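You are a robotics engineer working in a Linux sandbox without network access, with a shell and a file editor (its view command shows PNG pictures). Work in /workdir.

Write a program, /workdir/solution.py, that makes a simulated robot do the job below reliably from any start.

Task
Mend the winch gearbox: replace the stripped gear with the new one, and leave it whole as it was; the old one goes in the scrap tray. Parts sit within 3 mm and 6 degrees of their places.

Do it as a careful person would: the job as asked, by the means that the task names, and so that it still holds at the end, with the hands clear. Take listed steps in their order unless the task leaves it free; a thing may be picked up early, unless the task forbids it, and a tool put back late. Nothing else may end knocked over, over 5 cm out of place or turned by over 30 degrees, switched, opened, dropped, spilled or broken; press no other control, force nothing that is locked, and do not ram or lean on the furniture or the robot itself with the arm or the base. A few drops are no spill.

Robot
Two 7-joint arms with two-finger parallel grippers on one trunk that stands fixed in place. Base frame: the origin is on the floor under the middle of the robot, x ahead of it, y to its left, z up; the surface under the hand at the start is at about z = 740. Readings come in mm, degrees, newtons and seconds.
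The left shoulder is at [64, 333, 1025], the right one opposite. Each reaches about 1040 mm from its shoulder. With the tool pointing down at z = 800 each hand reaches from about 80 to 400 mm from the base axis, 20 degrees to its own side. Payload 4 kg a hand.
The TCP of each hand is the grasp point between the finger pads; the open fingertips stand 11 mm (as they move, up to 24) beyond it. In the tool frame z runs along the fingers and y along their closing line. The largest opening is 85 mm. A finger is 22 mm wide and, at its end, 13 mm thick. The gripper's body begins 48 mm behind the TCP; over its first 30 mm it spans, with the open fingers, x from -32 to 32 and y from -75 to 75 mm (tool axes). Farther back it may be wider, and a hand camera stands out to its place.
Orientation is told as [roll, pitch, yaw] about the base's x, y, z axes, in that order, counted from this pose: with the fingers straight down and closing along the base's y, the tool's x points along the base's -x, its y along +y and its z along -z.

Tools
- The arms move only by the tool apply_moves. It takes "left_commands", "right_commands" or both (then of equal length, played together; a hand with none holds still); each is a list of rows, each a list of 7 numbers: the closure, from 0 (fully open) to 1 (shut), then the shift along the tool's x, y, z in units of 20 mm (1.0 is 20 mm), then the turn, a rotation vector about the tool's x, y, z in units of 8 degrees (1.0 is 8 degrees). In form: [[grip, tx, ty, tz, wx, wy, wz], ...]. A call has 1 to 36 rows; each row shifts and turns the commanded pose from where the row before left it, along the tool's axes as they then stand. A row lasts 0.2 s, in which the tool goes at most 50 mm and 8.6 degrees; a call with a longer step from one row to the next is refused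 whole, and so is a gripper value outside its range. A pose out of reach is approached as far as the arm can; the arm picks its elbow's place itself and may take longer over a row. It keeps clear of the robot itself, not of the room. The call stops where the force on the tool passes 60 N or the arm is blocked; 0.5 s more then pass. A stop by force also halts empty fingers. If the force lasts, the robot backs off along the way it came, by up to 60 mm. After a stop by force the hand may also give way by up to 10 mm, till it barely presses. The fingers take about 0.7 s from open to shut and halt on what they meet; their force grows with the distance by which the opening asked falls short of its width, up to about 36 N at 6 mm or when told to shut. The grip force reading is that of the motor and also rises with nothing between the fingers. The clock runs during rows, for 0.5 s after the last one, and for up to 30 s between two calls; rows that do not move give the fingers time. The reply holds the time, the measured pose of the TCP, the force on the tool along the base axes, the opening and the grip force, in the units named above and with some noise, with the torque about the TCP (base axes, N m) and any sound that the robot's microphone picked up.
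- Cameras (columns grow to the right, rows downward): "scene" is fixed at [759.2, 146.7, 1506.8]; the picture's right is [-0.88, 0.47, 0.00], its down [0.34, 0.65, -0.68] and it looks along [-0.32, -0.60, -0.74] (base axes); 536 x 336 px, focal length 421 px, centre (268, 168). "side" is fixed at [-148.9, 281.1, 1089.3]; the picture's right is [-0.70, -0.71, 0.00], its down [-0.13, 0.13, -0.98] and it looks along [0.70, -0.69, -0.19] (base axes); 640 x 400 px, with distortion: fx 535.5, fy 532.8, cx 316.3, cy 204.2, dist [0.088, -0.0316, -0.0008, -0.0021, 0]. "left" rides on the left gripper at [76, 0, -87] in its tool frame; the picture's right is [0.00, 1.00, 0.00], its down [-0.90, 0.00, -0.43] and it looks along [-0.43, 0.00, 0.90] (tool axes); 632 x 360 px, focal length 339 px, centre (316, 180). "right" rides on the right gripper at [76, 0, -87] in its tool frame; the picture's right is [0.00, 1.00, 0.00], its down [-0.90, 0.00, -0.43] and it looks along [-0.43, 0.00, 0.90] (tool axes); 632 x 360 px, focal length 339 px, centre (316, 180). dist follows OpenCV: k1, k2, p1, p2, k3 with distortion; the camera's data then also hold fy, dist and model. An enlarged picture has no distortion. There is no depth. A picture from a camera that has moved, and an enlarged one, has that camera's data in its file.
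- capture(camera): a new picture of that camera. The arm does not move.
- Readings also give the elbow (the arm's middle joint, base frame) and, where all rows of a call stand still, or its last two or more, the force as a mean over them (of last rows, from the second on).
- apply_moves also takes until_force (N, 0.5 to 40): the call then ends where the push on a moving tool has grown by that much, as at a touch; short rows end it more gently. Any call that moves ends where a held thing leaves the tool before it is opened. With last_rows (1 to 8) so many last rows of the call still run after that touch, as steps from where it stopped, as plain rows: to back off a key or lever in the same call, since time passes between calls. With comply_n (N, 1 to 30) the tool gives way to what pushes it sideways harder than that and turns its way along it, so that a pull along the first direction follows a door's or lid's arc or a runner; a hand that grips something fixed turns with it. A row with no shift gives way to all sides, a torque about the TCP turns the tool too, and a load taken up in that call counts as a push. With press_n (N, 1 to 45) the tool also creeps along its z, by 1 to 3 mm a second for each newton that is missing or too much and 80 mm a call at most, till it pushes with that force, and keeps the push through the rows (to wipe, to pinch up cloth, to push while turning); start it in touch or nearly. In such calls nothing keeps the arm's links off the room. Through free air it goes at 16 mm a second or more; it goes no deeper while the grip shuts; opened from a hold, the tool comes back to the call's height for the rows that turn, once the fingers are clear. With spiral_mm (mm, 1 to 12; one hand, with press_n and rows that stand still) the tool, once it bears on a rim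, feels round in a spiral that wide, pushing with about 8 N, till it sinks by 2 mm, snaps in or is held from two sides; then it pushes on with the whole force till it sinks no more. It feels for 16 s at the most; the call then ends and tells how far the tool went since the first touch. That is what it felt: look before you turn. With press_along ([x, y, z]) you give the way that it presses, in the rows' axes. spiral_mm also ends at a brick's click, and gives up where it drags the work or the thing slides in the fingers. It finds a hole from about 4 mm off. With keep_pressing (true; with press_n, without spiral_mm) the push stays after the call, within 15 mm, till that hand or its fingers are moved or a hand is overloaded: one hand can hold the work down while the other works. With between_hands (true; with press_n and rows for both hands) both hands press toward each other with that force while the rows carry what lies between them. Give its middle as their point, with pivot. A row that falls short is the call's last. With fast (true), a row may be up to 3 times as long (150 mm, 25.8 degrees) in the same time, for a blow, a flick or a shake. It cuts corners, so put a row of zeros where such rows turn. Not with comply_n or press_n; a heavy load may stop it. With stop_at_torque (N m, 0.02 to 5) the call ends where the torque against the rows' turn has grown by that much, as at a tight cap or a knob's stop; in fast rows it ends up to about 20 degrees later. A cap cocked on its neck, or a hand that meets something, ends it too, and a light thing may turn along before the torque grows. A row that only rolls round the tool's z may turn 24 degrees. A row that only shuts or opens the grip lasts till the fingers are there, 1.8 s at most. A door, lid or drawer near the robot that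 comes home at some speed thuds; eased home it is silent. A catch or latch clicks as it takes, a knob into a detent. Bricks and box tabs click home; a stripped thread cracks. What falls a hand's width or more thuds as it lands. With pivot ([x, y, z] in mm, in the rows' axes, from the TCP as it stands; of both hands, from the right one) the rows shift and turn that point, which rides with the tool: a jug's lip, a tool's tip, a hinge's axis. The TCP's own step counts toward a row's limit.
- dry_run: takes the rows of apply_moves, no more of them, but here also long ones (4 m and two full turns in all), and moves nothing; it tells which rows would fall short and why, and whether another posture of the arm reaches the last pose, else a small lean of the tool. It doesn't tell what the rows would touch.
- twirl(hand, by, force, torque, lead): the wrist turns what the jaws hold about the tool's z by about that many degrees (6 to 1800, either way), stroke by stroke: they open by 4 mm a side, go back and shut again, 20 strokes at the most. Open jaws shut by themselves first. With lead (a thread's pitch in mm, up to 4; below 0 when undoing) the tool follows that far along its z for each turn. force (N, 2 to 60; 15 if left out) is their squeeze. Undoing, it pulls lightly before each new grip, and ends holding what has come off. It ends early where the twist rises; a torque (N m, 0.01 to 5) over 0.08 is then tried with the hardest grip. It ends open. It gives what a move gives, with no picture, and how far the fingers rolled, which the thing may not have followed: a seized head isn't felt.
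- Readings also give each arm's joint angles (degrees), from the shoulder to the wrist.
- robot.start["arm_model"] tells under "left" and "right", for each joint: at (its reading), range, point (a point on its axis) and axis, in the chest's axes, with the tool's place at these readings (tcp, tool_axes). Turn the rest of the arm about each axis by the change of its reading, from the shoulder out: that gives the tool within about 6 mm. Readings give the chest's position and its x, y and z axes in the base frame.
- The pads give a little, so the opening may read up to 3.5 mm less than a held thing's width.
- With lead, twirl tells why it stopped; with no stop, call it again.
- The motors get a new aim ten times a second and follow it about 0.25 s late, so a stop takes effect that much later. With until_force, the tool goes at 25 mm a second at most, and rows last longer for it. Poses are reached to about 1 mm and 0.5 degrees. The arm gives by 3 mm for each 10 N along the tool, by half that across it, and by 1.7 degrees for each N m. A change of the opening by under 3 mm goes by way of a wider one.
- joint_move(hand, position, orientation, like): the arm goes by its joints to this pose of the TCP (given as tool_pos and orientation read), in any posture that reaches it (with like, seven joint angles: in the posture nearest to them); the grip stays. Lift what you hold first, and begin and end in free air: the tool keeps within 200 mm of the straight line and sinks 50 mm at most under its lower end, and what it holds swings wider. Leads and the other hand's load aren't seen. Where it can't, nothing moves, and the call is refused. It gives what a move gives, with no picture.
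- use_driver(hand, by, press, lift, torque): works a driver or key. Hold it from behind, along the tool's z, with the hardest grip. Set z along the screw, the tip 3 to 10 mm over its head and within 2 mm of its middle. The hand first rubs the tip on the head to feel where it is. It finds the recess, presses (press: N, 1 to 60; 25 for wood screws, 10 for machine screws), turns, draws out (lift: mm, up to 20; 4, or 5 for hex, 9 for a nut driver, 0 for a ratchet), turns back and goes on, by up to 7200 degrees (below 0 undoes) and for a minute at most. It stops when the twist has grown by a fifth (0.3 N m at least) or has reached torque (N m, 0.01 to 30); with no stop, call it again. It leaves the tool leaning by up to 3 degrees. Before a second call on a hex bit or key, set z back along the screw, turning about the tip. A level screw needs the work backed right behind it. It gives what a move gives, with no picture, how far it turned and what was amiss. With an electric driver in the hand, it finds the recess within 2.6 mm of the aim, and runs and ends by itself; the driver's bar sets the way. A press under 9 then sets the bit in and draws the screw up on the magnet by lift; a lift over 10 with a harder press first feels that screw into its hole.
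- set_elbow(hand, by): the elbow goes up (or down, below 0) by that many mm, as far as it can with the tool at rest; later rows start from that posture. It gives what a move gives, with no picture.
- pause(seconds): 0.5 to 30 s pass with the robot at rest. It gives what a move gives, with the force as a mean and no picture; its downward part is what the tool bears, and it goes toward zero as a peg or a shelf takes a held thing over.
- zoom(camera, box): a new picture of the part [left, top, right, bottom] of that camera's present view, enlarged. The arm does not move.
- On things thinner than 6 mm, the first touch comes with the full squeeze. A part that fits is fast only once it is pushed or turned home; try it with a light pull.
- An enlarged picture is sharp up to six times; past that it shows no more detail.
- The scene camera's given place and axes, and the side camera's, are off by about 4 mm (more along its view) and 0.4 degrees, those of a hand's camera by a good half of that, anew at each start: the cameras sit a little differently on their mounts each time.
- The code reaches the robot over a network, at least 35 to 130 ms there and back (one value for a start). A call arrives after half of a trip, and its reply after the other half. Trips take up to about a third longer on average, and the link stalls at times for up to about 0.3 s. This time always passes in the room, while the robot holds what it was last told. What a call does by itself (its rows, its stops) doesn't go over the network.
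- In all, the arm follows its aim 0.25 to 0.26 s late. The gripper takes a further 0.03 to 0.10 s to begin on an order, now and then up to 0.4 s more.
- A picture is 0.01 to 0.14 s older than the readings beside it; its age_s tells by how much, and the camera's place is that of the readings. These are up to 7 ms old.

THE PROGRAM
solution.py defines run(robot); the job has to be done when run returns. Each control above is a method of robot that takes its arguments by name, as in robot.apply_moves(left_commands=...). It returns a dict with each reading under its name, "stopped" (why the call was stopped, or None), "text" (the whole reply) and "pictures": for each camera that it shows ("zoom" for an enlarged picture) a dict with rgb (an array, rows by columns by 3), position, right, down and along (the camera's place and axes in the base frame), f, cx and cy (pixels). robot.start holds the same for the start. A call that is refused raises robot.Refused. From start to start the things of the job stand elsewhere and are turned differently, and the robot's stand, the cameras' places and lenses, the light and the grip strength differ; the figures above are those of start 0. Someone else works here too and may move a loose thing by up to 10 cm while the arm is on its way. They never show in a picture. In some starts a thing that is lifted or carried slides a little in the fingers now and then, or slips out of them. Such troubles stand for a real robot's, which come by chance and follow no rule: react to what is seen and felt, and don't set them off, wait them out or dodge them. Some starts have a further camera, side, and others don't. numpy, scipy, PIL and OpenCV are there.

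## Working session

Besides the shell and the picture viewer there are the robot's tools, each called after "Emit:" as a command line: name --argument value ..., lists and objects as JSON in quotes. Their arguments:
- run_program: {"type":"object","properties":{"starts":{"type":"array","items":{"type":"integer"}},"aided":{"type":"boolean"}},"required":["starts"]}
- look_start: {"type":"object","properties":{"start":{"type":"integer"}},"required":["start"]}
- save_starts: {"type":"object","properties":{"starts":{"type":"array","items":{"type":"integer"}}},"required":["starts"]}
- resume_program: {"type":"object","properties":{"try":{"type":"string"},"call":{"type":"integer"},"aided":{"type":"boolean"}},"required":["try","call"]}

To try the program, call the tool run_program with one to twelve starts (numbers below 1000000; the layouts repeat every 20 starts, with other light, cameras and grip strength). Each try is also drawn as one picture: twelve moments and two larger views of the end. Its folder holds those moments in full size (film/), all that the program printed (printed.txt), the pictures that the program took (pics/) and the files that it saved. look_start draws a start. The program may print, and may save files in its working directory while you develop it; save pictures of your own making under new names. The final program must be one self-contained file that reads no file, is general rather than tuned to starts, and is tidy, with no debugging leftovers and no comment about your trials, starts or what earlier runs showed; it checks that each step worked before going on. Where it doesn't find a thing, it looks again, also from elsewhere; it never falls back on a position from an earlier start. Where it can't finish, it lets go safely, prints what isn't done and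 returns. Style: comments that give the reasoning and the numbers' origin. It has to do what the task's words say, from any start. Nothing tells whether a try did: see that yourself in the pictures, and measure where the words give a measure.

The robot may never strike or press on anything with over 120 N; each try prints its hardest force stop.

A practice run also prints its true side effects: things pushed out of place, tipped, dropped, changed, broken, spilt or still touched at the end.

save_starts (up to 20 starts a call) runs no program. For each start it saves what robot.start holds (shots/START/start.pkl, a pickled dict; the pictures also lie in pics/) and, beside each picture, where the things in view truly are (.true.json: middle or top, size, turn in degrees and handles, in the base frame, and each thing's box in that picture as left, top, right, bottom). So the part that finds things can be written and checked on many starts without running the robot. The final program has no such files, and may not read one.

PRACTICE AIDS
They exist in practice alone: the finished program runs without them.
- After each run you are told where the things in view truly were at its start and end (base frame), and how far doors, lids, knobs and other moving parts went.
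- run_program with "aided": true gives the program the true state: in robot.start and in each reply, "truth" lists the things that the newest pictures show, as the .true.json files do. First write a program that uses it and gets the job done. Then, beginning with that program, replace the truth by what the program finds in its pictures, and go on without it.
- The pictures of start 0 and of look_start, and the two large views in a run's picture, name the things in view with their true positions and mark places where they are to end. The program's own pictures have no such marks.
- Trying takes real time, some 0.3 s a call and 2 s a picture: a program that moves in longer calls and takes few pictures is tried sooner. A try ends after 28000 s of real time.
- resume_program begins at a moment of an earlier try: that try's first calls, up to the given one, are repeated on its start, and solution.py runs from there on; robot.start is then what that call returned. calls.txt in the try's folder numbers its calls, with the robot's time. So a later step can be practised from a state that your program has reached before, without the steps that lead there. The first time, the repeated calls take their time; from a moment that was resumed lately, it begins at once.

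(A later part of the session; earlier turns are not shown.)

```bash
cd /workdir && sed -n 330,760p solution.py
```

```text
    """
    sigma = np.asarray(sigma, float)
    x, free = np.zeros(len(sigma)), np.flatnonzero(sigma)
    for reach in reaches:
        hessian, pull = np.diag(sigma[free] ** -2), -x[free] / sigma[free] ** 2
        backed = visible = 0
        for view in views:
            camera, parts = scene(x, view)
            outlines = [outline(pose.inv @ camera.t) for outline, pose in parts]

            def pixels_at(x, ahead=0.0):
                camera, parts = scene(x, view)
                points = [pose @ (o[:, 0] + ahead * o[:, 1]) for o, (_, pose) in zip(outlines, parts)]
                return view.project(np.concatenate(points), camera)

            pixels = pixels_at(x)
            normals = unit(pixels_at(x, 0.1) - pixels)[:, ::-1] * [1, -1]
            span = max(2.0, reach * view.scale(parts[0][1].t))
            offset, strength = find_edges(view, pixels, normals, span)
            shown = view.shows(pixels + span * normals) & view.shows(pixels - span * normals)
            weight = shown * strength / (1 + (3 * offset / span) ** 2)
            backed, visible = backed + weight.sum(), visible + shown.sum()
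            slopes = np.array([((pixels_at(x + 1e-3 * e) - pixels) * normals).sum(1) / 1e-3
                               for e in np.eye(len(x))[free]])
            weight = weight / span ** 2           # neighbouring samples err alike, so each is trusted little
            hessian, pull = hessian + slopes * weight @ slopes.T, pull + slopes @ (weight * offset)
        x[free] += np.linalg.solve(hessian, pull)
    return x, backed / max(visible, 30 * len(views))


def refine(views, outline, pose, sigma, reaches, axes=np.eye(3)):
    """Fit one part, shifting it along and turning it about the given axes: (support, pose).

    Views from different postures of the arm disagree by some 0.3 mm, so each may slide by that much.
    """
    def scene(x, view):
        slide = x[6:].reshape(-1, 2)[views.index(view)]
        return view.camera.moved([*slide, 0]), [(outline, pose.varied(x, axes))]

    x, support = fit(views, scene, [*sigma, *np.full(2 * len(views), 0.3 * (len(views) > 1))], reaches)
    return support, pose.varied(x, axes)


def edge_directions(view):
    """At each pixel the direction across its edge as a doubled angle, so that light and dark may swap."""
    down, right = np.gradient(blur(np.log(view.rgb + 12), 1.0), axis=(0, 1))
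    doubled = ((right + 1j * down) ** 2).mean(2)
    doubled *= view.clear / (np.abs(doubled) + 0.02 ** 2)
    return np.dstack([doubled.real, doubled.imag]).astype(np.float32)


def search(views, outline, starts, sigma, axes=np.eye(3)):
    """Like refine, but from farther off: scatter poses about the best ones, ever more narrowly."""
    fields = [edge_directions(view) for view in views]
    outlines = [outline(starts[0].inv @ view.camera.t) for view in views]
    middle, random = outlines[0][:, 0].mean(0), np.random.default_rng(0)
    t, R = np.array([pose @ middle for pose in starts]), np.array([pose.R for pose in starts])
    for spread in 0.7 ** np.arange(8)[:, None] * sigma:
        parents = np.arange(max(1500, len(t))) % len(t)
        change = random.normal(size=(len(parents), 6)) * spread
        change[:len(t)] = 0
        t = t[parents] + change[:, :3] @ axes.T
        R = Rotation.from_rotvec(change[:, 3:] @ axes.T, degrees=True).as_matrix() @ R[parents]
        mismatch = 0
        for view, field, samples in zip(views, fields, outlines):
            points = t[:, None] + (samples[:, 0] - middle) @ R.transpose(0, 2, 1)
            pixels = view.project(points)
            along = (view.project(points + 0.1 * samples[:, 1] @ R.transpose(0, 2, 1)) - pixels) @ [1, 1j]
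            across = sample(blur(field, 0.5 + 0.3 * spread[0] * view.scale(t[0])), pixels) @ [1, 1j]
            mismatch = mismatch + (across * along.conj() / along).real.mean(1)
        best = np.argsort(mismatch)[:60]
        t, R = t[best], R[best]
    poses = starts[0], Pose(t[0], R[0]).moved(-middle)
    return best_of(refine(views, outline, pose, sigma, (1.5, 1, 0.7), axes) for pose in poses)


def best_of(findings):
    """The best of some (score, pose) pairs."""
    return max(findings, key=lambda finding: finding[0], default=(0.0, None))


# ---------------------------------------------------------------- finding things in pictures

FOUND = 0.45             # the support from which a fit counts; chance edges give about a third at most
SURE = 0.6               # shade and glare hide up to a third of the edges, so past this no better fit is sought


def first_sure(findings):
    """The best of some (support, pose) pairs that are worked out in turn, and only till one is sure."""
    best = 0.0, None
    for finding in findings:
        best = best_of([best, finding])
        if best[0] > SURE:
            break
    return best


def find_box(view, big_gear):
    """The gearbox whose big gear is near this point, if the pinion is seen at its distance beside it."""
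    clarity, big = best_of(find_rings(view, upright(big_gear), 12, BIG_TEETH))
    if clarity < 0.2:
        return None
    apart = PINION_AT[1] - BIG_AT[1]
    for clarity, pinion in find_rings(view, upright(big.t + UP * (PINION_AT[2] - BIG_AT[2])), 80, PINION_TEETH, 4):
        line = pinion.t - big.t
        if clarity > 0.25 and abs(np.linalg.norm(line) - apart) < 4:
            return upright(big.t, bearing(line[1], -line[0])).moved(-np.array(BIG_AT))
    return None


def calibrate(views, mount, box):
    """The camera's true mount and the gearbox's pose, from views of it from several sides.

    A first fit to the middles of the two fixed gears brings the outlines near enough for a fit to edges.
    """
    sigma = np.array([2, 2, 3, 0.3, 0.3, 0.3, 10, 10, 1, 5])      # mount: as the task gives it; then the box

    def unpack(x):
        return mount.moved(x[:3], x[3:6]), box.moved(x[6:9], UP * x[9])

    gears = ((BIG_AT, BIG_TEETH, BIG_RING), (PINION_AT, PINION_TEETH, PINION_RING))
    rings = [[best_of(find_rings(view, box.moved(at), 10, teeth))[1] or box.moved(at) for at, teeth, _ in gears]
             for view in views]

    def misses(x):
        mount, box = unpack(x)
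        errors = [(view.project(box @ at, view.tool @ mount) - view.project(ring.t)) / view.scale(ring.t)
                  for view, seen in zip(views, rings) for ring, (at, _, _) in zip(seen, gears)]
        return np.concatenate([np.ravel(errors) / 0.3, x / sigma])

    mount, box = unpack(least_squares(misses, np.zeros(10), loss="soft_l1").x)
    phases = [np.angle(sum(np.exp(1j * np.radians(ring.yaw * teeth.count)) for ring in seen), deg=True) / teeth.count
              for seen, (_, teeth, _) in zip(zip(*rings), gears)]

    def scene(x, view):
        mount, box = unpack(x)
        parts = [(lambda eye, ring=ring: ring, upright(box @ at, phase + turn))
                 for (at, _, ring), phase, turn in zip(gears, phases, x[10:])]
        return view.tool @ mount, parts + [(lambda eye: RIM_EDGE, box)]

    x, support = fit(views, scene, [*sigma, 2, 4], (1, 0.8, 0.6, 0.5))
    return (support, *unpack(x))


def find_table_edge(view, box):
    """The y of the table's right edge, where the wall is: the sharpest long line beside the gearbox."""
    grid = plane_grid((130, 90), 2.0) + box.t + [-150, -170, 0]
    rgb, seen = view.colours(grid)
    seen = cv2.erode(seen.astype(np.uint8), np.ones((1, 9)))
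    slope = gaussian_filter1d(np.log(rgb + 12), 1, axis=1, order=1) * seen[..., None]
    sharpness = np.linalg.norm(np.median(slope, 0), axis=-1)
    return grid[0, sharpness.argmax(), 1] if sharpness.max() > 0.1 else None


def find_tray(view, plane, wood):
    """The red square of the tray's size on a plane: (share of it that is seen red, pose)."""
    step = 2.0
    grid = plane_grid((300, 300), step)
    rgb, seen = view.colours(plane @ grid)
    tint = hue(rgb) - wood
    red = np.where(tint[..., 0] > 0.4 + np.maximum(tint[..., 1], 0), 1, -1) * seen      # orange cloth isn't
    findings = []
    for yaw in range(0, 90, 5):
        reach = np.abs(plane_grid((80, 80), step) @ rotation(UP * yaw)).max(-1)
        square = 2.0 * (reach < TRAY_HALF) - (reach < TRAY_HALF + 8)
        match = cv2.filter2D(red.astype(np.float32), -1, square / np.abs(square).sum())
        at = np.unravel_index(match.argmax(), match.shape)
        findings.append((match[at], plane.moved(grid[at] - UP * TRAY_TOP, UP * yaw)))
    return best_of(findings)


def find_spots(views, masks, points, radius, count):
    """Where on a grid of points the views' masks show a lone patch of about this radius: (score, point)s."""
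    score = 0
    for view, mask in zip(views, masks):
        size, mask = radius * view.scale(points.reshape(-1, 3).mean(0)), np.float32(mask * view.clear)
        score = score + sample(blur(mask, 0.7 * size) - blur(mask, 1.6 * size), view.project(points)) / len(views)
    return [(score[at], points[at]) for at in peaks(score, 15, count) if score[at] > 0.04]


# ---------------------------------------------------------------- the arm

DOWN = np.diag([-1.0, 1.0, -1.0])      # the tool's axes when its orientation reads zero
OPEN = 85.0
LEAST_YAW = -55.0                      # the wrist's last joint goes about once round from here upward


class Setback(Exception):
    """A step went wrong; the message tells how."""


class Missing(Setback):
    """A thing was not seen from any of the places that were looked from."""


def tool_pose(position, yaw=0.0, lean=0.0):
    """Fingers down. The lean is about their closing line and takes the wrist to the camera's side."""
    return upright(position, yaw) @ Pose(R=rotation(-lean * Y) @ DOWN)


def wrist_yaw(tool):
    return (tool.yaw - LEAST_YAW) % 360 + LEAST_YAW


def way(start, goal, step=25.0):
    """Poses on the straight way to a goal, one for each row, that never cross the wrist's end stop."""
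    first, last = (np.array([*pose.t, wrist_yaw(pose), *turn_between(tool_pose(pose.t, pose.yaw).R, pose.R)])
                   for pose in (start, goal))
    change = last - first
    turn = abs(change[3]) + np.linalg.norm(change[4:])
    count = int(max(np.linalg.norm(change[:3]) / step, turn / 7.5)) + 1
    return [tool_pose(p[:3], p[3]).moved(turn=p[4:]) for p in np.linspace(first, last, count + 1)[1:]]


def hand_points(gap):
    """Points all over the outside of the hand and wrist, in the tool's axes."""
    fingers = [(corners[:, None] + corners).reshape(-1, 3) / 2 for corners in finger_blocks(gap)]
    body = [circle(radius, z, 12)[:, 0] for radius, z in ((32, -48), (48, -100), (48, -230), (70, -260), (70, -350))]
    camera = block((16, 16, -16, 16)).reshape(-1, 3) + [76, 0, -87]
    return np.concatenate([*fingers, *body, camera])


def distance_to(points, pose, size):
    """The least distance from these points to a block; below zero if one is inside."""
    local = pose.inv @ points - UP * (size[2] + size[3]) / 2
    beyond = np.abs(local) - [size[0], size[1], (size[3] - size[2]) / 2]
    return (np.linalg.norm(np.maximum(beyond, 0), axis=-1) + np.minimum(beyond.max(-1), 0)).min()


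class Hand:
    """Moves one hand. Rows count on from the commanded pose, so that is kept beside the measured one."""

    def __init__(self, robot, side):
        self.robot, self.side = robot, side
        self.read(robot.start)
        self.aim, self.closure = self.pose, 0.0
        self.held_gap = None                       # the opening on a held part; None while none is held
        model = robot.start["arm_model"][side]
        joints = np.array([*model["point"][1::2], model["tcp"]])       # shoulder, elbow, wrist, TCP
        self.shoulder = robot.start["chest position"] + joints[0] @ robot.start["chest axes"]
        self.links = np.linalg.norm(np.diff(joints, axis=0), axis=1)

    def read(self, reply):
        turn = Rotation.from_euler("xyz", reply[f"{self.side}_orientation"], degrees=True)
        self.pose = Pose(reply[f"{self.side}_tool_pos"], turn.as_matrix() @ DOWN)
        self.gap, self.joints = reply[f"{self.side}_finger_gap"], reply[f"{self.side}_joint angles"]
        self.elbow, self.stopped = reply[f"{self.side}_elbow"], reply.get("stopped") or ""

    def posture(self, tool):
        """With the elbow at its highest: its place, and the degrees by which the arm is then strained.

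        Beside the joints' ends, an upright upper arm and a straight wrist or elbow count as strain:
        two axes fall in line there, and the arm swings its elbow out to get by.
        """
        upper, fore, hand = self.links
        line = tool @ (-UP * hand) - self.shoulder
        span, outward = np.linalg.norm(line), unit(line * [1, 1, 0])
        cosine = (upper ** 2 + span ** 2 - fore ** 2) / (2 * upper * span)
        forward = np.arccos(line[2] / span) - np.arccos(min(cosine, 1))       # of the upper arm, from upright
        elbow = upper * (np.sin(forward) * outward + np.cos(forward) * UP)
        forearm = line - elbow
        bend = bearing(-forearm[2], forearm @ outward) - bearing(-tool.R[2, 2], tool.R[:, 2] @ outward)
        twist = wrist_yaw(tool) - bearing(*outward[:2])
        twist += wrap(bearing(*-forearm @ tool.R[:, :2]) - twist)
        values = np.array([np.degrees(forward), span / 4, bend, twist])       # 4 mm of span are about a degree
        easy = np.clip(values, [6, 275 / 4, 12, -30], [110, (upper + fore - 20) / 4, 108, 345])
        return self.shoulder + elbow, np.abs(values - easy).sum()

    def strain(self, tool):
        return self.posture(tool)[1]

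    def raise_elbow(self):
        """Swing the elbow back up where it has drifted far, or at all toward the wall on the right."""
        if not -25 < self.elbow[1] - self.posture(self.pose)[0][1] < 110:
            with suppress(self.robot.Refused):
                self.read(self.robot.set_elbow(hand=self.side, by=100))

    def commands(self, poses):
        steps = [before.inv @ after for before, after in zip([self.aim] + poses, poses)]
        rows = [[self.closure, *step.t / 20, *turn_between(np.eye(3), step.R) / 8] for step in steps]
        return {f"{self.side}_commands": np.array(rows).tolist()}

    def reaches(self, poses):
        """A dry run takes 36 rows, but long ones, so the poses are thinned out evenly."""
        poses = poses[::-(len(poses) // 36 + 1)][::-1]
        return "every row is in reach" in self.robot.dry_run(**self.commands(poses))["text"]

    def play(self, poses, **options):
        """Pass through the poses, a row for each. Tells whether the hand got to the last one."""
        for first in range(0, len(poses), 36):
            batch = poses[first:first + 36]
            reply = self.robot.apply_moves(**self.commands(batch), **options)
            self.read(reply)
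            miss = batch[-1].inv @ self.pose
            short = np.linalg.norm(miss.t) > 8 or np.linalg.norm(turn_between(batch[-1].R, self.pose.R)) > 3
            halted = bool(self.stopped) or short
            self.aim = self.pose if halted or "press_n" in options else batch[-1]
            if self.held_gap is not None and (self.gap < self.held_gap / 2 - 1 or "left the tool" in self.stopped):
                self.held_gap = None
                raise Setback("the part slipped out of the fingers")
            if halted:
                return False
        return True

    def follow(self, poses, exact=True):
        """Move through free air. Two rows at rest end it, so that pictures agree with the reading."""
        if not self.play(poses + poses[-1:] * 2) and (exact or self.stopped):
            raise Setback("the hand was held up on its way")

    def move(self, goal, step=25.0):
        self.follow(way(self.aim, goal, step))

    def move_exactly(self, goal):
        """The arm misses a pose by about 1 mm and half a degree; a second move takes out much of that."""
        self.move(goal, 10)
        self.move(goal @ self.pose.inv @ goal)

    def feel(self, goal, force, step=3.0):
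        """Move gently. Tells whether the hand touched something on the way."""
        return not self.play(way(self.aim, goal, step), until_force=force)

    def press(self, poses, force, **options):
        """Push straight down with this force while passing through the poses."""
        self.play(poses, press_n=force, press_along=(-UP @ self.aim.R).tolist(), **options)

    def change_posture(self, like):
        """Keep the tool's pose, but bring the joints as near as may be to these angles."""
        turn = Rotation.from_matrix(self.aim.R @ DOWN).as_euler("xyz", degrees=True)
        with suppress(self.robot.Refused):
            self.read(self.robot.joint_move(hand=self.side, position=self.aim.t.tolist(), orientation=turn.tolist(),
                                            like=np.array(like, float).tolist()))
            self.aim = self.pose

    def unfold(self):
        """Near the shoulder the arm can fold over backward, and then it falls short of far places."""
        if self.joints[1] < 0:
            self.change_posture([0, 30, 0, 80, 0, 70, -150])

    def swing_elbow_in(self):
        """Away from the wall on the right. The third joint tells the swing; the other odd ones share in it."""
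        if self.joints[2] < 5:
            self.change_posture(self.joints + (25 - self.joints[2]) * np.array([0.7, 0, 1, 0, -0.7, 0, 0.7]))

    def open(self, width):
        self.held_gap, self.closure = None, 1 - min(width / OPEN, 1)
        self.play([self.aim])

    def shut_on(self, width):
        self.closure = 1.0
        self.play([self.aim])
        if not 0.9 * width - 4 < self.gap < width + 4:       # the pads give by up to 3.5 mm
            raise Setback("the fingers did not shut on the part")
        self.held_gap = self.gap


# ---------------------------------------------------------------- the loose parts

def ramp(value, none, full):
    return np.clip((value - none) / (full - none), 0, 1)


def pinches(shoulder, yaws, most_lean):
    """Poses of the tool on what stands on a shoulder: the fingertips' lowest corner stays 3.5 mm over that."""
    for yaw in yaws:
        for lean in range(-most_lean, most_lean + 1, 12):
            corner = np.array([FINGER_HALF * np.sign(lean), 0, fingertip(25)])
            beside = corner[0] * np.cos(np.radians(2 * lean))       # so that the pads cover the middle
            yield shoulder @ upright(UP * 3.5, yaw) @ tool_pose(-X * beside, 0, lean).moved(-corner)


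class Part:
    """A loose part. It has a mark, a patch of telling colour, by which it is spotted wherever it lies.

    Each kind tells how much the shades in a view look like its mark (marks), fits itself to close views
    (fit_near a pose, or fit_anyhow about its mark) and lists poses of the tool on it, with widths (holds).
    """

    def __init__(self, name):
        self.name = name
        self.pose = None                           # as it was seen last; None if that no longer holds
        self.whereabouts = None                    # the last that is known of it; a search begins there
        self.parking = None                        # its place on the table

    def seen_at(self, pose):
        self.pose = self.whereabouts = pose

    def shows_mark(self, view, pose):
        pixels = view.project(pose @ self.mark)
        marked = self.marks(sample(view.shade, pixels))[view.shows(pixels)]
        return marked.size > 0 and marked.mean() > 0.25

    def sits_at(self, seat):
        """Within half of the task's 3 mm and 6 degrees."""
        return np.linalg.norm(self.pose.t - seat.t) < 1.5 and self.pose.tilt < 3


class Gear(Part):
    blocks = [(GEAR_TEETH.tip, GEAR_TEETH.tip, 0.0, DISC_TOP), (HUB_RADIUS, HUB_RADIUS, DISC_TOP, HUB_TOP)]
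    hull = np.concatenate([circle(size[0], z, 16)[:, 0] for size in blocks for z in size[2:]])
    mark, mark_radius, radius = circle(14, DISC_TOP / 2, 24)[:, 0], 17.0, 25.0
    outline = staticmethod(gear_outline)

    def __init__(self, name, brass):
        super().__init__(name)
        self.brass = brass

    def marks(self, shade):
        """Against the wood, brass is yellow and white is blue. The tray is redder, the gearbox greener."""
        red, yellow, brightness = np.moveaxis(shade, -1, 0)
        if self.brass:
            return ramp(yellow, 0.2, 0.45) * ramp(red, 0.55, 0.35) * ramp(red, -0.15, -0.05)
        return ramp(yellow, -0.08, -0.2) * ramp(red, 0.35, 0.2) * ramp(red, -0.35, -0.25) * ramp(brightness, 0.25, 0.5)

    def fit_teeth(self, views, planes):
        """Fit it with one face or the other on one of these planes, within 20 mm of the plane's origin."""
        def faces(view, plane):
            return unit(view.camera.t - plane.t) @ plane.R[:, 2] > 0.3       # more aslant, the teeth run together

        def mistaken(view, ring):                  # the other gear may lie beside it; a shaded face shows no colour
            disc = ring.moved(-UP * DISC_TOP / 2)
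            return Gear("other gear", not self.brass).shows_mark(view, disc) and not self.shows_mark(view, disc)

        findings = []
        for view in views:
            rings = [(clarity, ring) for plane in planes if faces(view, plane)
                     for clarity, ring in find_rings(view, plane, 20, GEAR_TEETH, 2, 0.6) if not mistaken(view, ring)]
            for _, ring in sorted(rings, key=lambda found: -found[0])[:4]:
                support, ring = search([view], lambda eye: GEAR_RING, [ring], [1, 1, 4, 4, 4, 2], view.camera.R)
                if support > 0.3 and faces(view, ring):
                    facing = [other for other in views if faces(other, ring)]
                    findings += [refine(facing, gear_outline, pose, [3] * 6, (2, 1.5, 1, 0.7, 0.5))
```

```bash
cd /workdir && sed -n 760,1292p solution.py
```

```text
                    findings += [refine(facing, gear_outline, pose, [3] * 6, (2, 1.5, 1, 0.7, 0.5))
                                 for pose in (ring.moved(-UP * DISC_TOP), ring.moved(turn=X * 180))]
        return best_of(findings)

    def fit_near(self, views, pose):
        return self.fit_teeth(views, [pose.moved(UP * DISC_TOP)])

    def fit_anyhow(self, views, spot):
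        """Try it flat, and then any way over, with a face through the spot or half its height before that."""
        tilted = [Pose(spot, R) for R in tilts(12, 108)]
        return first_sure(self.fit_teeth(views, planes)
                          for planes in ([Pose(spot)], tilted, [plane.moved(UP * HUB_TOP / 2) for plane in tilted]))

    def holds(self):
        """By the hub. If it lies far over, also across the disc, or by the disc's two faces."""
        yaws = range(0, 360, 15)
        for hold in pinches(Pose(UP * DISC_TOP), yaws, 84):
            yield hold, 2 * HUB_RADIUS
        for yaw in yaws if self.pose.tilt > 30 else ():
            middle = upright(UP * DISC_TOP / 2, yaw)
            for lean in range(-180, 180, 10):
                yield middle @ tool_pose((0, 0, 0), 0, lean).moved(-UP * 17), 2 * GEAR_TEETH.tip
            for hold in pinches(middle.moved(turn=X * 90).moved(UP * (HUB_RADIUS - 1.5)), (0, 180), 0):
                yield hold, DISC_TOP


class Cover(Part):
    blocks = [COVER, HANDLE]
    hull = np.concatenate([block(size).reshape(-1, 3) for size in blocks])
    mark, mark_radius, radius = np.linspace([0, -12, 37], [0, 12, 37], 9), 10.0, 75.0
    outline = staticmethod(cover_outline)

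    def marks(self, shade):
        """The handle is black, or dark grey through the cover. The gearbox's shaded sides are green."""
        red, _, brightness = np.moveaxis(shade, -1, 0)
        return ramp(np.log(brightness + 0.01), 0, -1.5) * ramp(red, -0.4, -0.28)

    def fit_near(self, views, pose):
        return search(views, cover_outline, [pose], [2] * 6)

    def fit_anyhow(self, views, spot):
        """Try it standing, propped up, on either side, rolled over on its handle, and then any way over.

        Its ends are alike, so it counts as turned the lesser way.
        """
        def fit_lying(lies):
            starts = [(upright(spot, yaw) @ Pose(R=R)).moved(-self.mark.mean(0))
                      for R in lies for yaw in range(-90, 90, 4)]
            _, pose = search(views, lambda eye: COVER_EDGES, starts, [4, 4, 4, 3, 3, 3])
            pose = pose.moved(turn=UP * 180 * (pose.R[:, 1] @ self.whereabouts.R[:, 1] < 0))
            return refine(views, cover_outline, pose, [2] * 6, (2, 1.5, 1, 0.7))

        rolled = [[rotation(Y * roll)] for roll in (145, -145, 90, -90, 180)]
        over = [rotation(X * pitch) @ rotation(Y * roll) for pitch in range(-20, 21, 10) for roll in range(60, 301, 8)]
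        return first_sure(map(fit_lying, ([np.eye(3)], tilts(8, 56), *rolled, over)))

    def holds(self):
        """By the handle. If that is underneath, by an end wall, with one finger inside."""
        for yaws, width in (((0, 180), 2 * HANDLE[1]), ((90, 270), 2 * HANDLE[0])):
            for hold in pinches(Pose(UP * COVER[3]), yaws, 84):
                yield hold, width
        for end in (-1, 1) if self.pose.tilt > 110 else ():
            inside = Pose([0, end * (COVER[1] - COVER_WALL / 2), 20]).moved(turn=Y * 180)
            for hold in pinches(inside, (0, 180), 48):
                yield hold, COVER_WALL


# ---------------------------------------------------------------- the job

TRIES = 8
CARRY_HEIGHT = 72.0                    # of a carried part over the table: clear of the gears and the cloths
EMPTY_HEIGHT = 115.0                   # of the empty fingers: clear of the cover, even if it lies aslant
APPROACH = 45.0                        # the last stretch to a part, which goes along the fingers
MOST_TILT = 42.0                       # of the hand; beyond this its body comes too near the table
BENCH_DEPTH = 135.0                    # free table behind the gearbox's middle; beyond it stands the leaflet
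LEAFLET_SLOPE = 0.7                    # it leans back by this much for each mm of its height


class Job:
    def __init__(self, robot):
        self.robot, self.hand, self.left = robot, Hand(robot, "right"), Hand(robot, "left")
        self.lens = robot.start["pictures"]["right"]
        axes = np.column_stack([self.lens[name] for name in ("right", "down", "along")])
        self.mount = self.hand.pose.inv @ Pose(self.lens["position"], Rotation.from_matrix(axes).as_matrix())
        self.cover = Cover("cover")
        self.old_gear, self.new_gear = Gear("stripped gear", brass=True), Gear("new gear", brass=False)
        self.box = self.tray = self.gear_seat = None
        self.wood = np.zeros(2)                    # the table's hue
        self.table, self.wall, self.back = TABLE_Z, -np.inf, np.inf
        self.home = np.array([480, self.hand.pose.t[1] + 40, TABLE_Z + 300])      # high over the bench
        self.load = self.hold = None               # the part in the hand, and its pose in the tool's axes
        self.chosen, self.shunned = None, []       # poses of the tool: the last one chosen, and those that failed

    # ------------------------------------------------------------ getting about

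    def clearance(self, tool, gap, but):
        """The room between the hand and the wall, the table and the things on it, save one part.

        Cloths aren't modelled, so the table counts as rising all round the fingers, up to their height.
        """
        points = tool @ hand_points(gap)
        blocks = [(self.box, HOUSING), (self.box.moved(MOTOR_AT), MOTOR), (self.box.moved(DRUM_AT), DRUM)]
        blocks += [(part.pose, size) for part in (self.cover, self.old_gear, self.new_gear)
                   if part.pose and part is not but for size in part.blocks]
        if self.tray:
            blocks += [(self.tray.moved(turn=UP * yaw).moved(X * TRAY_HALF), (2, TRAY_HALF, 0, TRAY_TOP))
                       for yaw in (0, 90, 180, 270)]
        x, y, z = (points - UP * self.table).T
        ground = np.clip(0.6 * (np.hypot(x - tool.t[0], y - tool.t[1]) - 45), 0, 60)
        return min(y.min() - self.wall, (z - ground).min(), (self.back + LEAFLET_SLOPE * z - x).min(),
                   *(distance_to(points, pose, size) for pose, size in blocks))

    def route(self, start, goal):
        """Up, across and down. Where the hand would sweep near the wall, it turns farther out."""
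        points, height = hand_points(self.hand.gap), EMPTY_HEIGHT
        if self.load:
            points, height = np.concatenate([points, self.hold @ self.load.hull]), CARRY_HEIGHT
        across = [start] + way(start, goal)
        room = [(pose @ points)[:, 1].min() - self.wall for pose in across]
        if min(room) < min(room[0], room[-1], 10) - 1:
            out, back = (pose.shifted(Y * max(0, self.wall + 115 - pose.t[1])) for pose in (start, goal))
            across = [start] + way(start, out) + way(out, back) + way(back, goal)
        across = [pose.shifted(UP * max(0, self.table + height - (pose @ points)[:, 2].min())) for pose in across]
        poses = way(start, across[0], 15) + across[:1]
        for before, after in zip(across, across[1:]):
            poses += way(before, after, 30)
        return poses + across[-1:] + way(across[-1], goal, 15)

    def travel(self, goal, exact=True):
        """A wrist that turns left drags the elbow toward the wall, 0.5 mm a degree, so a long turn goes in legs."""
        self.hand.raise_elbow()
        poses = self.route(self.hand.aim, goal)
        for legs_left, leg in groupby(poses, lambda pose: max(0, wrist_yaw(goal) - wrist_yaw(pose)) // 80):
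            self.hand.follow(list(leg), exact)
            if legs_left:
                self.hand.swing_elbow_in()

    def stand(self, position, yaw=0.0, lean=0.0):
        """Take the camera to a place. To spare the arm, it may swing about the point of the table below."""
        position = np.clip(position, [240, self.wall + 85, 0], [self.back - 20, np.inf, np.inf])
        below = Pose([*position[:2], self.table])
        tools = [below.moved(turn=Y * swing) @ below.inv @ tool_pose(position, yaw, lean)
                 for swing in sorted(range(-30, 31, 2), key=abs)]
        self.travel(min(tools, key=self.hand.strain), exact=False)

    def make_room(self):
        """The left hand starts over the bench; it goes aside and stays there."""
        goal = Pose(self.robot.start["left_tool_pos"] + np.array([0, 260, 30]), self.left.aim.R)
        self.left.follow(way(self.left.aim, goal, 40), exact=False)
        return True

    def go_home(self):
        self.stand(self.home)
        self.hand.unfold()

    def look(self, points=None, margin=0.0):
        """A view from where the hand is: the whole of it, or enlarged to these points and a margin."""
        if points is None:
            picture = self.robot.capture(camera="right")["pictures"]["right"]
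        else:
            whole = View(self.lens, self.hand.pose, self.hand.gap, self.mount, self.wood)
            points, size = np.atleast_2d(points), np.array(whole.clear.shape[::-1])
            pixels, pad = whole.project(points), margin * whole.scale(points[0])
            low = np.clip(pixels.min(0) - pad, 0, size - 60)
            high = np.clip(pixels.max(0) + pad, low + 60, size)
            picture = self.robot.zoom(camera="right", box=[int(edge) for edge in (*low, *high)])["pictures"]["zoom"]
        return View(picture, self.hand.pose, self.hand.gap, self.mount, self.wood)

    def look_round(self, points, margin, count):
        """Close views of some points from up to four sides, the last from straight above."""
        middle, views = np.atleast_2d(points).mean(0), []
        stands = ((0, -110, 90), 0), ((65, 20, 135), -25), ((-35, 75, 100), 15), ((0, 0, 115), 0)
        for offset, lean in stands[-count:]:
            self.stand(middle + offset, 0, lean)
            views.append(self.look(points, margin))
        return views

    def overviews(self, near=None):
        """Wide views, one after the other: about a pose if one is given, then all round the gearbox."""
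        places = [] if near is None else [np.array([near.t[0] - 40, near.t[1], self.table + 220])]
        places += list(self.box.t + [(-250, 30, 300), (0, -20, 240), (-40, 120, 260), (-220, -40, 200)])
        if not self.load:
            self.hand.open(OPEN)
        for place in places:
            self.stand(place)
            yield self.look()

    # ------------------------------------------------------------ finding things

    def find_gearbox(self):
        self.go_home()
        for offset in ((0, 0, 0), (-120, 0, 0), (110, 0, 0), (0, 120, 0), (-120, 120, 0)):    # not toward the wall
            self.stand(self.home + offset)
            view = self.look()
            ahead = upright(view.back_project(view.centre, self.table + BIG_AT[2]))
            for _, ring in find_rings(view, ahead, (230, 330), BIG_TEETH, 3, 0.8):
                box = find_box(self.look(ring.t, 100), ring.t)
                if box and self.measure_gearbox(box):
                    return True
        raise Missing("the gearbox was not found")

    def measure_gearbox(self, box):
        """Views turned, leant and shifted part the camera's errors from those of the gearbox's place."""
        middle, views = box @ (UP * RIM[2]), []
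        for offset, yaw, lean in (((0, 10, 100), -10, 0), ((0, 10, 125), 65, 0), ((0, 70, 110), 0, 0),
                                  ((-25, 0, 100), 0, 22), ((0, 0, 110), 0, 0)):
            self.stand(middle + offset, yaw, lean)
            views.append(self.look(box @ rectangle(*RIM)[:, 0], 10))
        support, mount, box = calibrate(views, self.mount, box)
        if support > FOUND:
            self.mount, self.box, self.table, self.back = mount, box, box.t[2], box.t[0] + BENCH_DEPTH
            self.cover.seen_at(box.moved(COVER_SEAT))
            self.old_gear.seen_at(box.moved(GEAR_SEAT))
        return support > FOUND

    def survey(self):
        """Find the wall and the colour of the table."""
        for view in self.overviews():
            edge = find_table_edge(view, self.box)
            if edge is not None:
                rgb, seen = view.colours(plane_grid((140, 140), 4) + self.box.t)
                self.wall, self.wood = edge, np.median(hue(rgb)[seen], 0)
                self.home[1] = max(self.home[1], self.wall + 200)
                self.spot_tray(view)
                return True
        raise Missing("the table's edge was not found")

    def spot_tray(self, view):
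        plane = upright(view.back_project(view.centre, self.table + TRAY_TOP))
        share, tray = find_tray(view, plane, self.wood)
        if share > 0.5:
            self.tray = tray
        return share > 0.5

    def find_tray(self):
        """Returns the view that shows it."""
        for view in self.overviews(self.tray):
            if self.spot_tray(view):
                return view
        raise Missing("the scrap tray was not found")

    def marks(self, part, view):
        """The steel gear and the motor are coloured like the new gear, the pinion like the old: they count little."""
        fixed = [circle(BIG_TEETH.tip + 2, 0, 16)[:, 0] + BIG_AT, block(MOTOR).reshape(-1, 3) + MOTOR_AT,
                 circle(PINION_TEETH.tip + 2, 0, 16)[:, 0] + PINION_AT]
        return part.marks(view.shade) * (1 - 0.7 * view.covered([self.box @ body for body in fixed]))

    def sightings(self, part):
        """For one wide view after the other, up to three new places on the bench that show the part's mark."""
        bench = plane_grid((330, 330), 2.0) + self.box.t + UP * 30
        bench = bench[np.ix_(bench[:, 0, 0] < self.back + 50, bench[0, :, 1] > self.wall + 10)]
        near, tried = (part.whereabouts or self.box).t, []
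        for view in self.overviews(part.whereabouts):
            spots = find_spots([view], [self.marks(part, view)], bench, part.mark_radius, 10)
            spots.sort(key=lambda spot: -spot[0] / (200 + np.linalg.norm(spot[1] - near)))
            places = [place for _, place in spots if all(np.linalg.norm(place - old) > 18 for old in tried)][:3]
            tried += places
            yield places

    def find(self, part):
        """Look for a part where it was last, and then wherever its mark shows."""
        def rated(views, support, pose):
            return support * any(part.shows_mark(view, pose) for view in views if pose), pose

        def examine(place):
            views = self.look_round(place, part.radius + 30, 4)
            masks = [self.marks(part, view) for view in views]
            space = place + plane_grid((30, 30), 2.0)[:, :, None] + np.arange(-26, 60, 2.0)[:, None] * UP
            return best_of(rated(views, *part.fit_anyhow(views, spot))
                           for _, spot in find_spots(views, masks, space, part.mark_radius, 1))

        support, pose = 0.0, None
        if part.pose:
            views = self.look_round(part.pose @ part.hull, 12, 2)
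            support, pose = rated(views, *part.fit_near(views, part.pose))
        part.pose, sightings = None, self.sightings(part)
        while support < FOUND:
            places = next(sightings, None)
            if places is None:
                raise Missing(f"the {part.name} was not found")
            support, pose = first_sure(map(examine, places))
        part.seen_at(pose)
        x, _, z = (part.pose @ part.hull - UP * self.table).T
        self.back = max(self.back, (x - LEAFLET_SLOPE * z).max())      # the leaflet can't be where the part is

    def parking_place(self, part):
        """A bare patch of table on which a part has room to turn, near the gearbox and well out from the wall."""
        step = 2.5
        points = self.box @ plane_grid((250, 280), step)
        bare = np.zeros(points.shape[:2], bool)
        for view in self.overviews(self.box.moved(Y * 150)):
            rgb, seen = view.colours(points)
            wooden = (np.abs(hue(rgb) - self.wood).max(-1) < 0.2) | (rgb > [245, 225, 150]).all(-1)   # or glare
            bare |= seen & (cv2.medianBlur(np.uint8(wooden), 7) > 0) & (points[..., 1] > self.wall + 30)
            room = distance_transform_edt(np.pad(bare, 1), step)[1:-1, 1:-1] - part.radius
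            merit = np.minimum(room, 20) - np.linalg.norm(points - self.box @ (Y * 170), axis=-1) / 5
            if room.max() > 0:
                return Pose(points[room > 0][merit[room > 0].argmax()], self.box.R)
        raise Setback(f"there is no room on the table for the {part.name}")

    # ------------------------------------------------------------ handling things

    def choose(self, part, options):
        """The plainest option that has room and is in reach. Each is (poses of the tool, width, cost, ...).

        Costs are reckoned in degrees. What is much like a pose that has failed comes late.
        """
        ranked = []
        for option in options:
            tools, width, cost = option[:3]
            if all(180 - tool.tilt < MOST_TILT + 1 for tool in tools):
                room = min(self.clearance(tool, width + 12, part) for tool in tools)
                strain = max(self.hand.strain(tool.moved(-UP * back)) for tool in tools for back in (0, APPROACH))
                failures = sum(np.linalg.norm(pose.t - tools[0].t) < 25 and np.trace(pose.R.T @ tools[0].R) > 2.8
                               for pose in self.shunned)
                cost += sum(abs(wrist_yaw(tool)) / 10 + (180 - tool.tilt) / 2 for tool in tools)
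                ranked += [(cost + 20 * max(0, 4 - room) + 4 * strain + 40 * failures, option)] * int(room > -2)
        for _, option in sorted(ranked, key=lambda entry: entry[0])[:40]:
            poses = [self.hand.aim]
            for tool in option[0]:
                poses += self.route(poses[-1], tool.moved(-UP * APPROACH)) + [tool]
            if self.hand.reaches(poses):
                self.chosen = option[0][0]
                return option
        raise Setback(f"the hand has no room for the {part.name}")

    def pick(self, part, seat=None):
        """Of the holds that suit the seat too, prefer the one most in line with the part."""
        _, width, _, hold = self.choose(part, (([pose @ hold for pose in (part.pose, seat) if pose], width,
                                                180 - hold.tilt, hold) for hold, width in part.holds()))
        self.hand.open(width + 12)
        self.travel((part.pose @ hold).moved(-UP * APPROACH))
        view = self.look(part.pose @ part.hull, 8)
        support, pose = refine([view], part.outline, part.pose, np.ones(6), (1.5, 1, 0.7))
        if support > FOUND:
            part.pose = pose
        elif part.pose.tilt < 30:                  # one that lies far over may show too little from here
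            raise Setback(f"the {part.name} has been moved")
        grip = part.pose @ hold
        self.hand.move(grip.moved(-UP * 22), 10)
        if self.hand.feel(grip, 5) and np.linalg.norm(grip.t - self.hand.pose.t) > 4:
            raise Setback(f"the fingers met something over the {part.name}")
        self.hand.shut_on(width)
        self.load, self.hold = part, self.hand.pose.inv @ part.pose
        self.hold.t[1] = hold.inv.t[1]             # the fingers centre what they grip
        if self.hand.feel(self.hand.aim.shifted(UP * 22), 20, 4):
            raise Setback(f"the {part.name} is stuck")

    def tool_for(self, pose):
        """The tool's pose that puts the held part at this pose."""
        return pose @ self.hold.inv

    def check_hold(self):
        """The part may have slid down between the pads or turned: see how it is held now."""
        part, pose = self.load, self.hand.pose @ self.hold
        view = self.look(pose @ part.hull, 10)
        sigma = [1.5, 0.4, 2.5, 0.5, 2, 1 if part is self.cover else 6]
        support, pose = search([view], part.outline, [pose], sigma, upright(pose.t, self.hand.pose.yaw).R)
        if support > 0.55:
            self.hold = self.hand.pose.inv @ pose

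    def let_go(self):
        """Open a little, so as not to sweep anything, and draw the fingers straight out."""
        if self.load:
            self.load.seen_at(self.hand.pose @ self.hold)
            self.load = None
        self.hand.open(self.hand.gap + 12)
        self.hand.move(self.hand.aim.moved(-UP * 35), 10)

    def over(self, place, most_tilt):
        """The tool's pose that stands the held part at a place, as upright as this tilt of the hand allows."""
        options = []
        for turn, tilt in product(range(-180, 180, 15), np.arange(most_tilt, -1, -7)):
            tool = self.tool_for(place.moved(turn=UP * turn))
            left = max(0, 180 - tool.tilt - tilt)
            tool = Pose(R=rotation(unit(np.cross(tool.R[:, 2], -UP)) * left) @ tool.R)
            foot = (tool @ self.hold).t * [1, 1, 0] + UP * (tool @ self.hold @ self.load.hull)[:, 2].min()
            cost = 3 * left + abs(turn) / 4 * (self.load is self.cover)       # it is to go back as it was
            options.append(([tool.shifted(place.t - foot)], self.hand.gap, cost))
        return self.choose(self.load, options)[0][0]

    def set_down(self, tool):
        """Lower the held part from just over this pose of the tool till it touches, and let go."""
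        self.travel(tool.shifted(UP * 28))
        self.hand.feel(tool.shifted(-UP * 8), 4)
        self.let_go()

    def park(self, part):
        """Stand a part on the table. A gear let go at under 70 degrees falls back on its flat side."""
        part.parking = part.parking or self.parking_place(part)
        self.pick(part)
        self.set_down(self.over(part.parking, MOST_TILT))

    def insert(self, seat, entry):
        """Lower the held part to its seat. It meets the shaft or the rim at the height `entry` over that."""
        def height():
            return (self.hand.pose @ self.hold).t[2] - seat.t[2]

        self.hand.move_exactly(self.tool_for(seat).shifted(UP * (entry + 6)))
        self.hand.feel(self.hand.aim.shifted(-UP * (entry + 9)), 5, 2)
        if height() > entry - 4:
            self.hand.press([self.hand.aim] * 3, 8, spiral_mm=3)
        if height() > 1.5:
            start = self.hand.aim @ self.hold
            swing = 1 if self.load is self.cover else 7           # half a tooth either way
            turns = swing * np.sin(np.linspace(0, 2 * np.pi, 25))
            self.hand.press([self.tool_for(start.moved(turn=UP * turn)) for turn in turns], 5)
        if height() > 5:
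            raise Setback(f"the {self.load.name} did not go home")
        self.let_go()

    # ------------------------------------------------------------ the steps
    # Each step looks first. It returns True if it sees its work done, and else does the work once.

    def take_cover_off(self):
        cover = self.cover
        self.find(cover)
        room = distance_to(cover.pose @ COVER_EDGES[:, 0], self.box, HOUSING)
        if cover.pose.tilt < 5 and cover.pose.t[2] < self.table + 6 and room > 5:
            return True
        self.park(cover)
        return False

    def scrap_old_gear(self):
        gear = self.old_gear
        view = self.find_tray()
        grid = plane_grid((60, 60), 1.0)
        brass = sample(np.float32(self.marks(gear, view)), view.project(self.tray @ (grid + UP * TRAY_TOP / 2)))
        inside = brass[np.abs(grid).max(-1) < TRAY_HALF].sum()
        if self.gear_seat and inside > max(250, 0.8 * brass.sum()):      # edge on, it shows about 500 square mm
            return True
        self.find(gear)
        self.gear_seat = self.gear_seat or upright(self.box @ GEAR_SEAT, gear.pose.yaw)
        self.pick(gear)
        for _ in range(TRIES):
            tray = self.tray
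            place = upright(tray @ (UP * TRAY_FLOOR))
            place.t[1] = np.clip(self.wall + 72, place.t[1], place.t[1] + 15)
            tool = self.over(place, 0)
            self.travel(tool.shifted(UP * CARRY_HEIGHT))
            if not self.spot_tray(self.look()):
                self.find_tray()
            if np.linalg.norm(self.tray.t - tray.t) < 8:
                break
        self.set_down(tool)
        return False

    def fit_new_gear(self):
        gear = self.new_gear

        def meshing():
            """The old gear's teeth showed how the new ones must stand; take the tooth that suits the wrist."""
            pitch = 360 / GEAR_TEETH.count
            turns = round(wrap(-self.tool_for(self.gear_seat).yaw) / pitch)
            return self.gear_seat.moved(turn=UP * turns * pitch)

        self.find(gear)
        if gear.sits_at(self.gear_seat):
            return True
        if gear.pose.tilt > 6:
            self.park(gear)
            return False
        self.pick(gear)
        self.travel(self.tool_for(meshing()).shifted(UP * 32))
        self.check_hold()
        self.insert(meshing(), SHAFT_TOP - GEAR_SEAT[2])
        return False

    def put_cover_back(self):
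        cover, seat = self.cover, self.box.moved(COVER_SEAT)
        self.find(cover)
        if cover.sits_at(seat):
            return True
        if cover.pose.tilt > 6:
            self.park(cover)
            return False
        self.pick(cover, seat)
        self.travel(self.tool_for(seat).shifted(UP * 34))
        self.check_hold()
        self.insert(seat, BIG_AT[2] - COVER_SEAT[2])
        return False

    def recover(self):
        """After a setback, put what is still held on its parking place, or back, or at least down, and rise clear."""
        part, troubles = self.load, (Setback, self.robot.Refused)
        if part and self.hand.held_gap is None:                    # it fell somewhere on the way here
            carried = self.hand.pose @ self.hold
            part.whereabouts, part.pose, self.load = Pose((part.pose.t + carried.t) / 2, carried.R), None, None
        elif self.chosen:
            self.shunned.append(self.chosen)
        self.chosen = None
        with suppress(*troubles):
            if self.hand.held_gap is not None:
                self.set_down(self.over(part.parking, MOST_TILT) if part.parking else self.tool_for(part.pose))
        with suppress(*troubles):
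            if self.hand.held_gap is not None:
                self.hand.feel(self.hand.aim.shifted(-UP * (self.hand.aim.t[2] - self.table)), 4)
        with suppress(*troubles):
            self.let_go()
            if self.hand.joints[1] < 0:
                self.go_home()

    def attempt(self, step):
        """Repeat a step till it sees its work done. Returns None then, and else the last trouble."""
        trouble, vain_searches = "it did not end as it should", 0
        for _ in range(TRIES):
            try:
                if step():
                    return None
            except (Setback, self.robot.Refused) as setback:
                trouble, vain_searches = str(setback), vain_searches + isinstance(setback, Missing)
                self.recover()
            if vain_searches == 2:
                break
        return trouble


def run(robot):
    job = Job(robot)
    steps = [("making room for the right arm", job.make_room),
             ("finding the gearbox", job.find_gearbox),
             ("finding the wall", job.survey),
             ("taking the cover off", job.take_cover_off),
             ("scrapping the stripped gear", job.scrap_old_gear),
             ("fitting the new gear", job.fit_new_gear),
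             ("putting the cover back", job.put_cover_back),
             ("a last look in the scrap tray", job.scrap_old_gear)]
    for done, (_, step) in enumerate(steps):
        trouble = job.attempt(step)
        if trouble:
            print(f"Stopped, as {trouble}. Not done:", ", ".join(name for name, _ in steps[done:]))
            return
    print("The gearbox is mended.")
```

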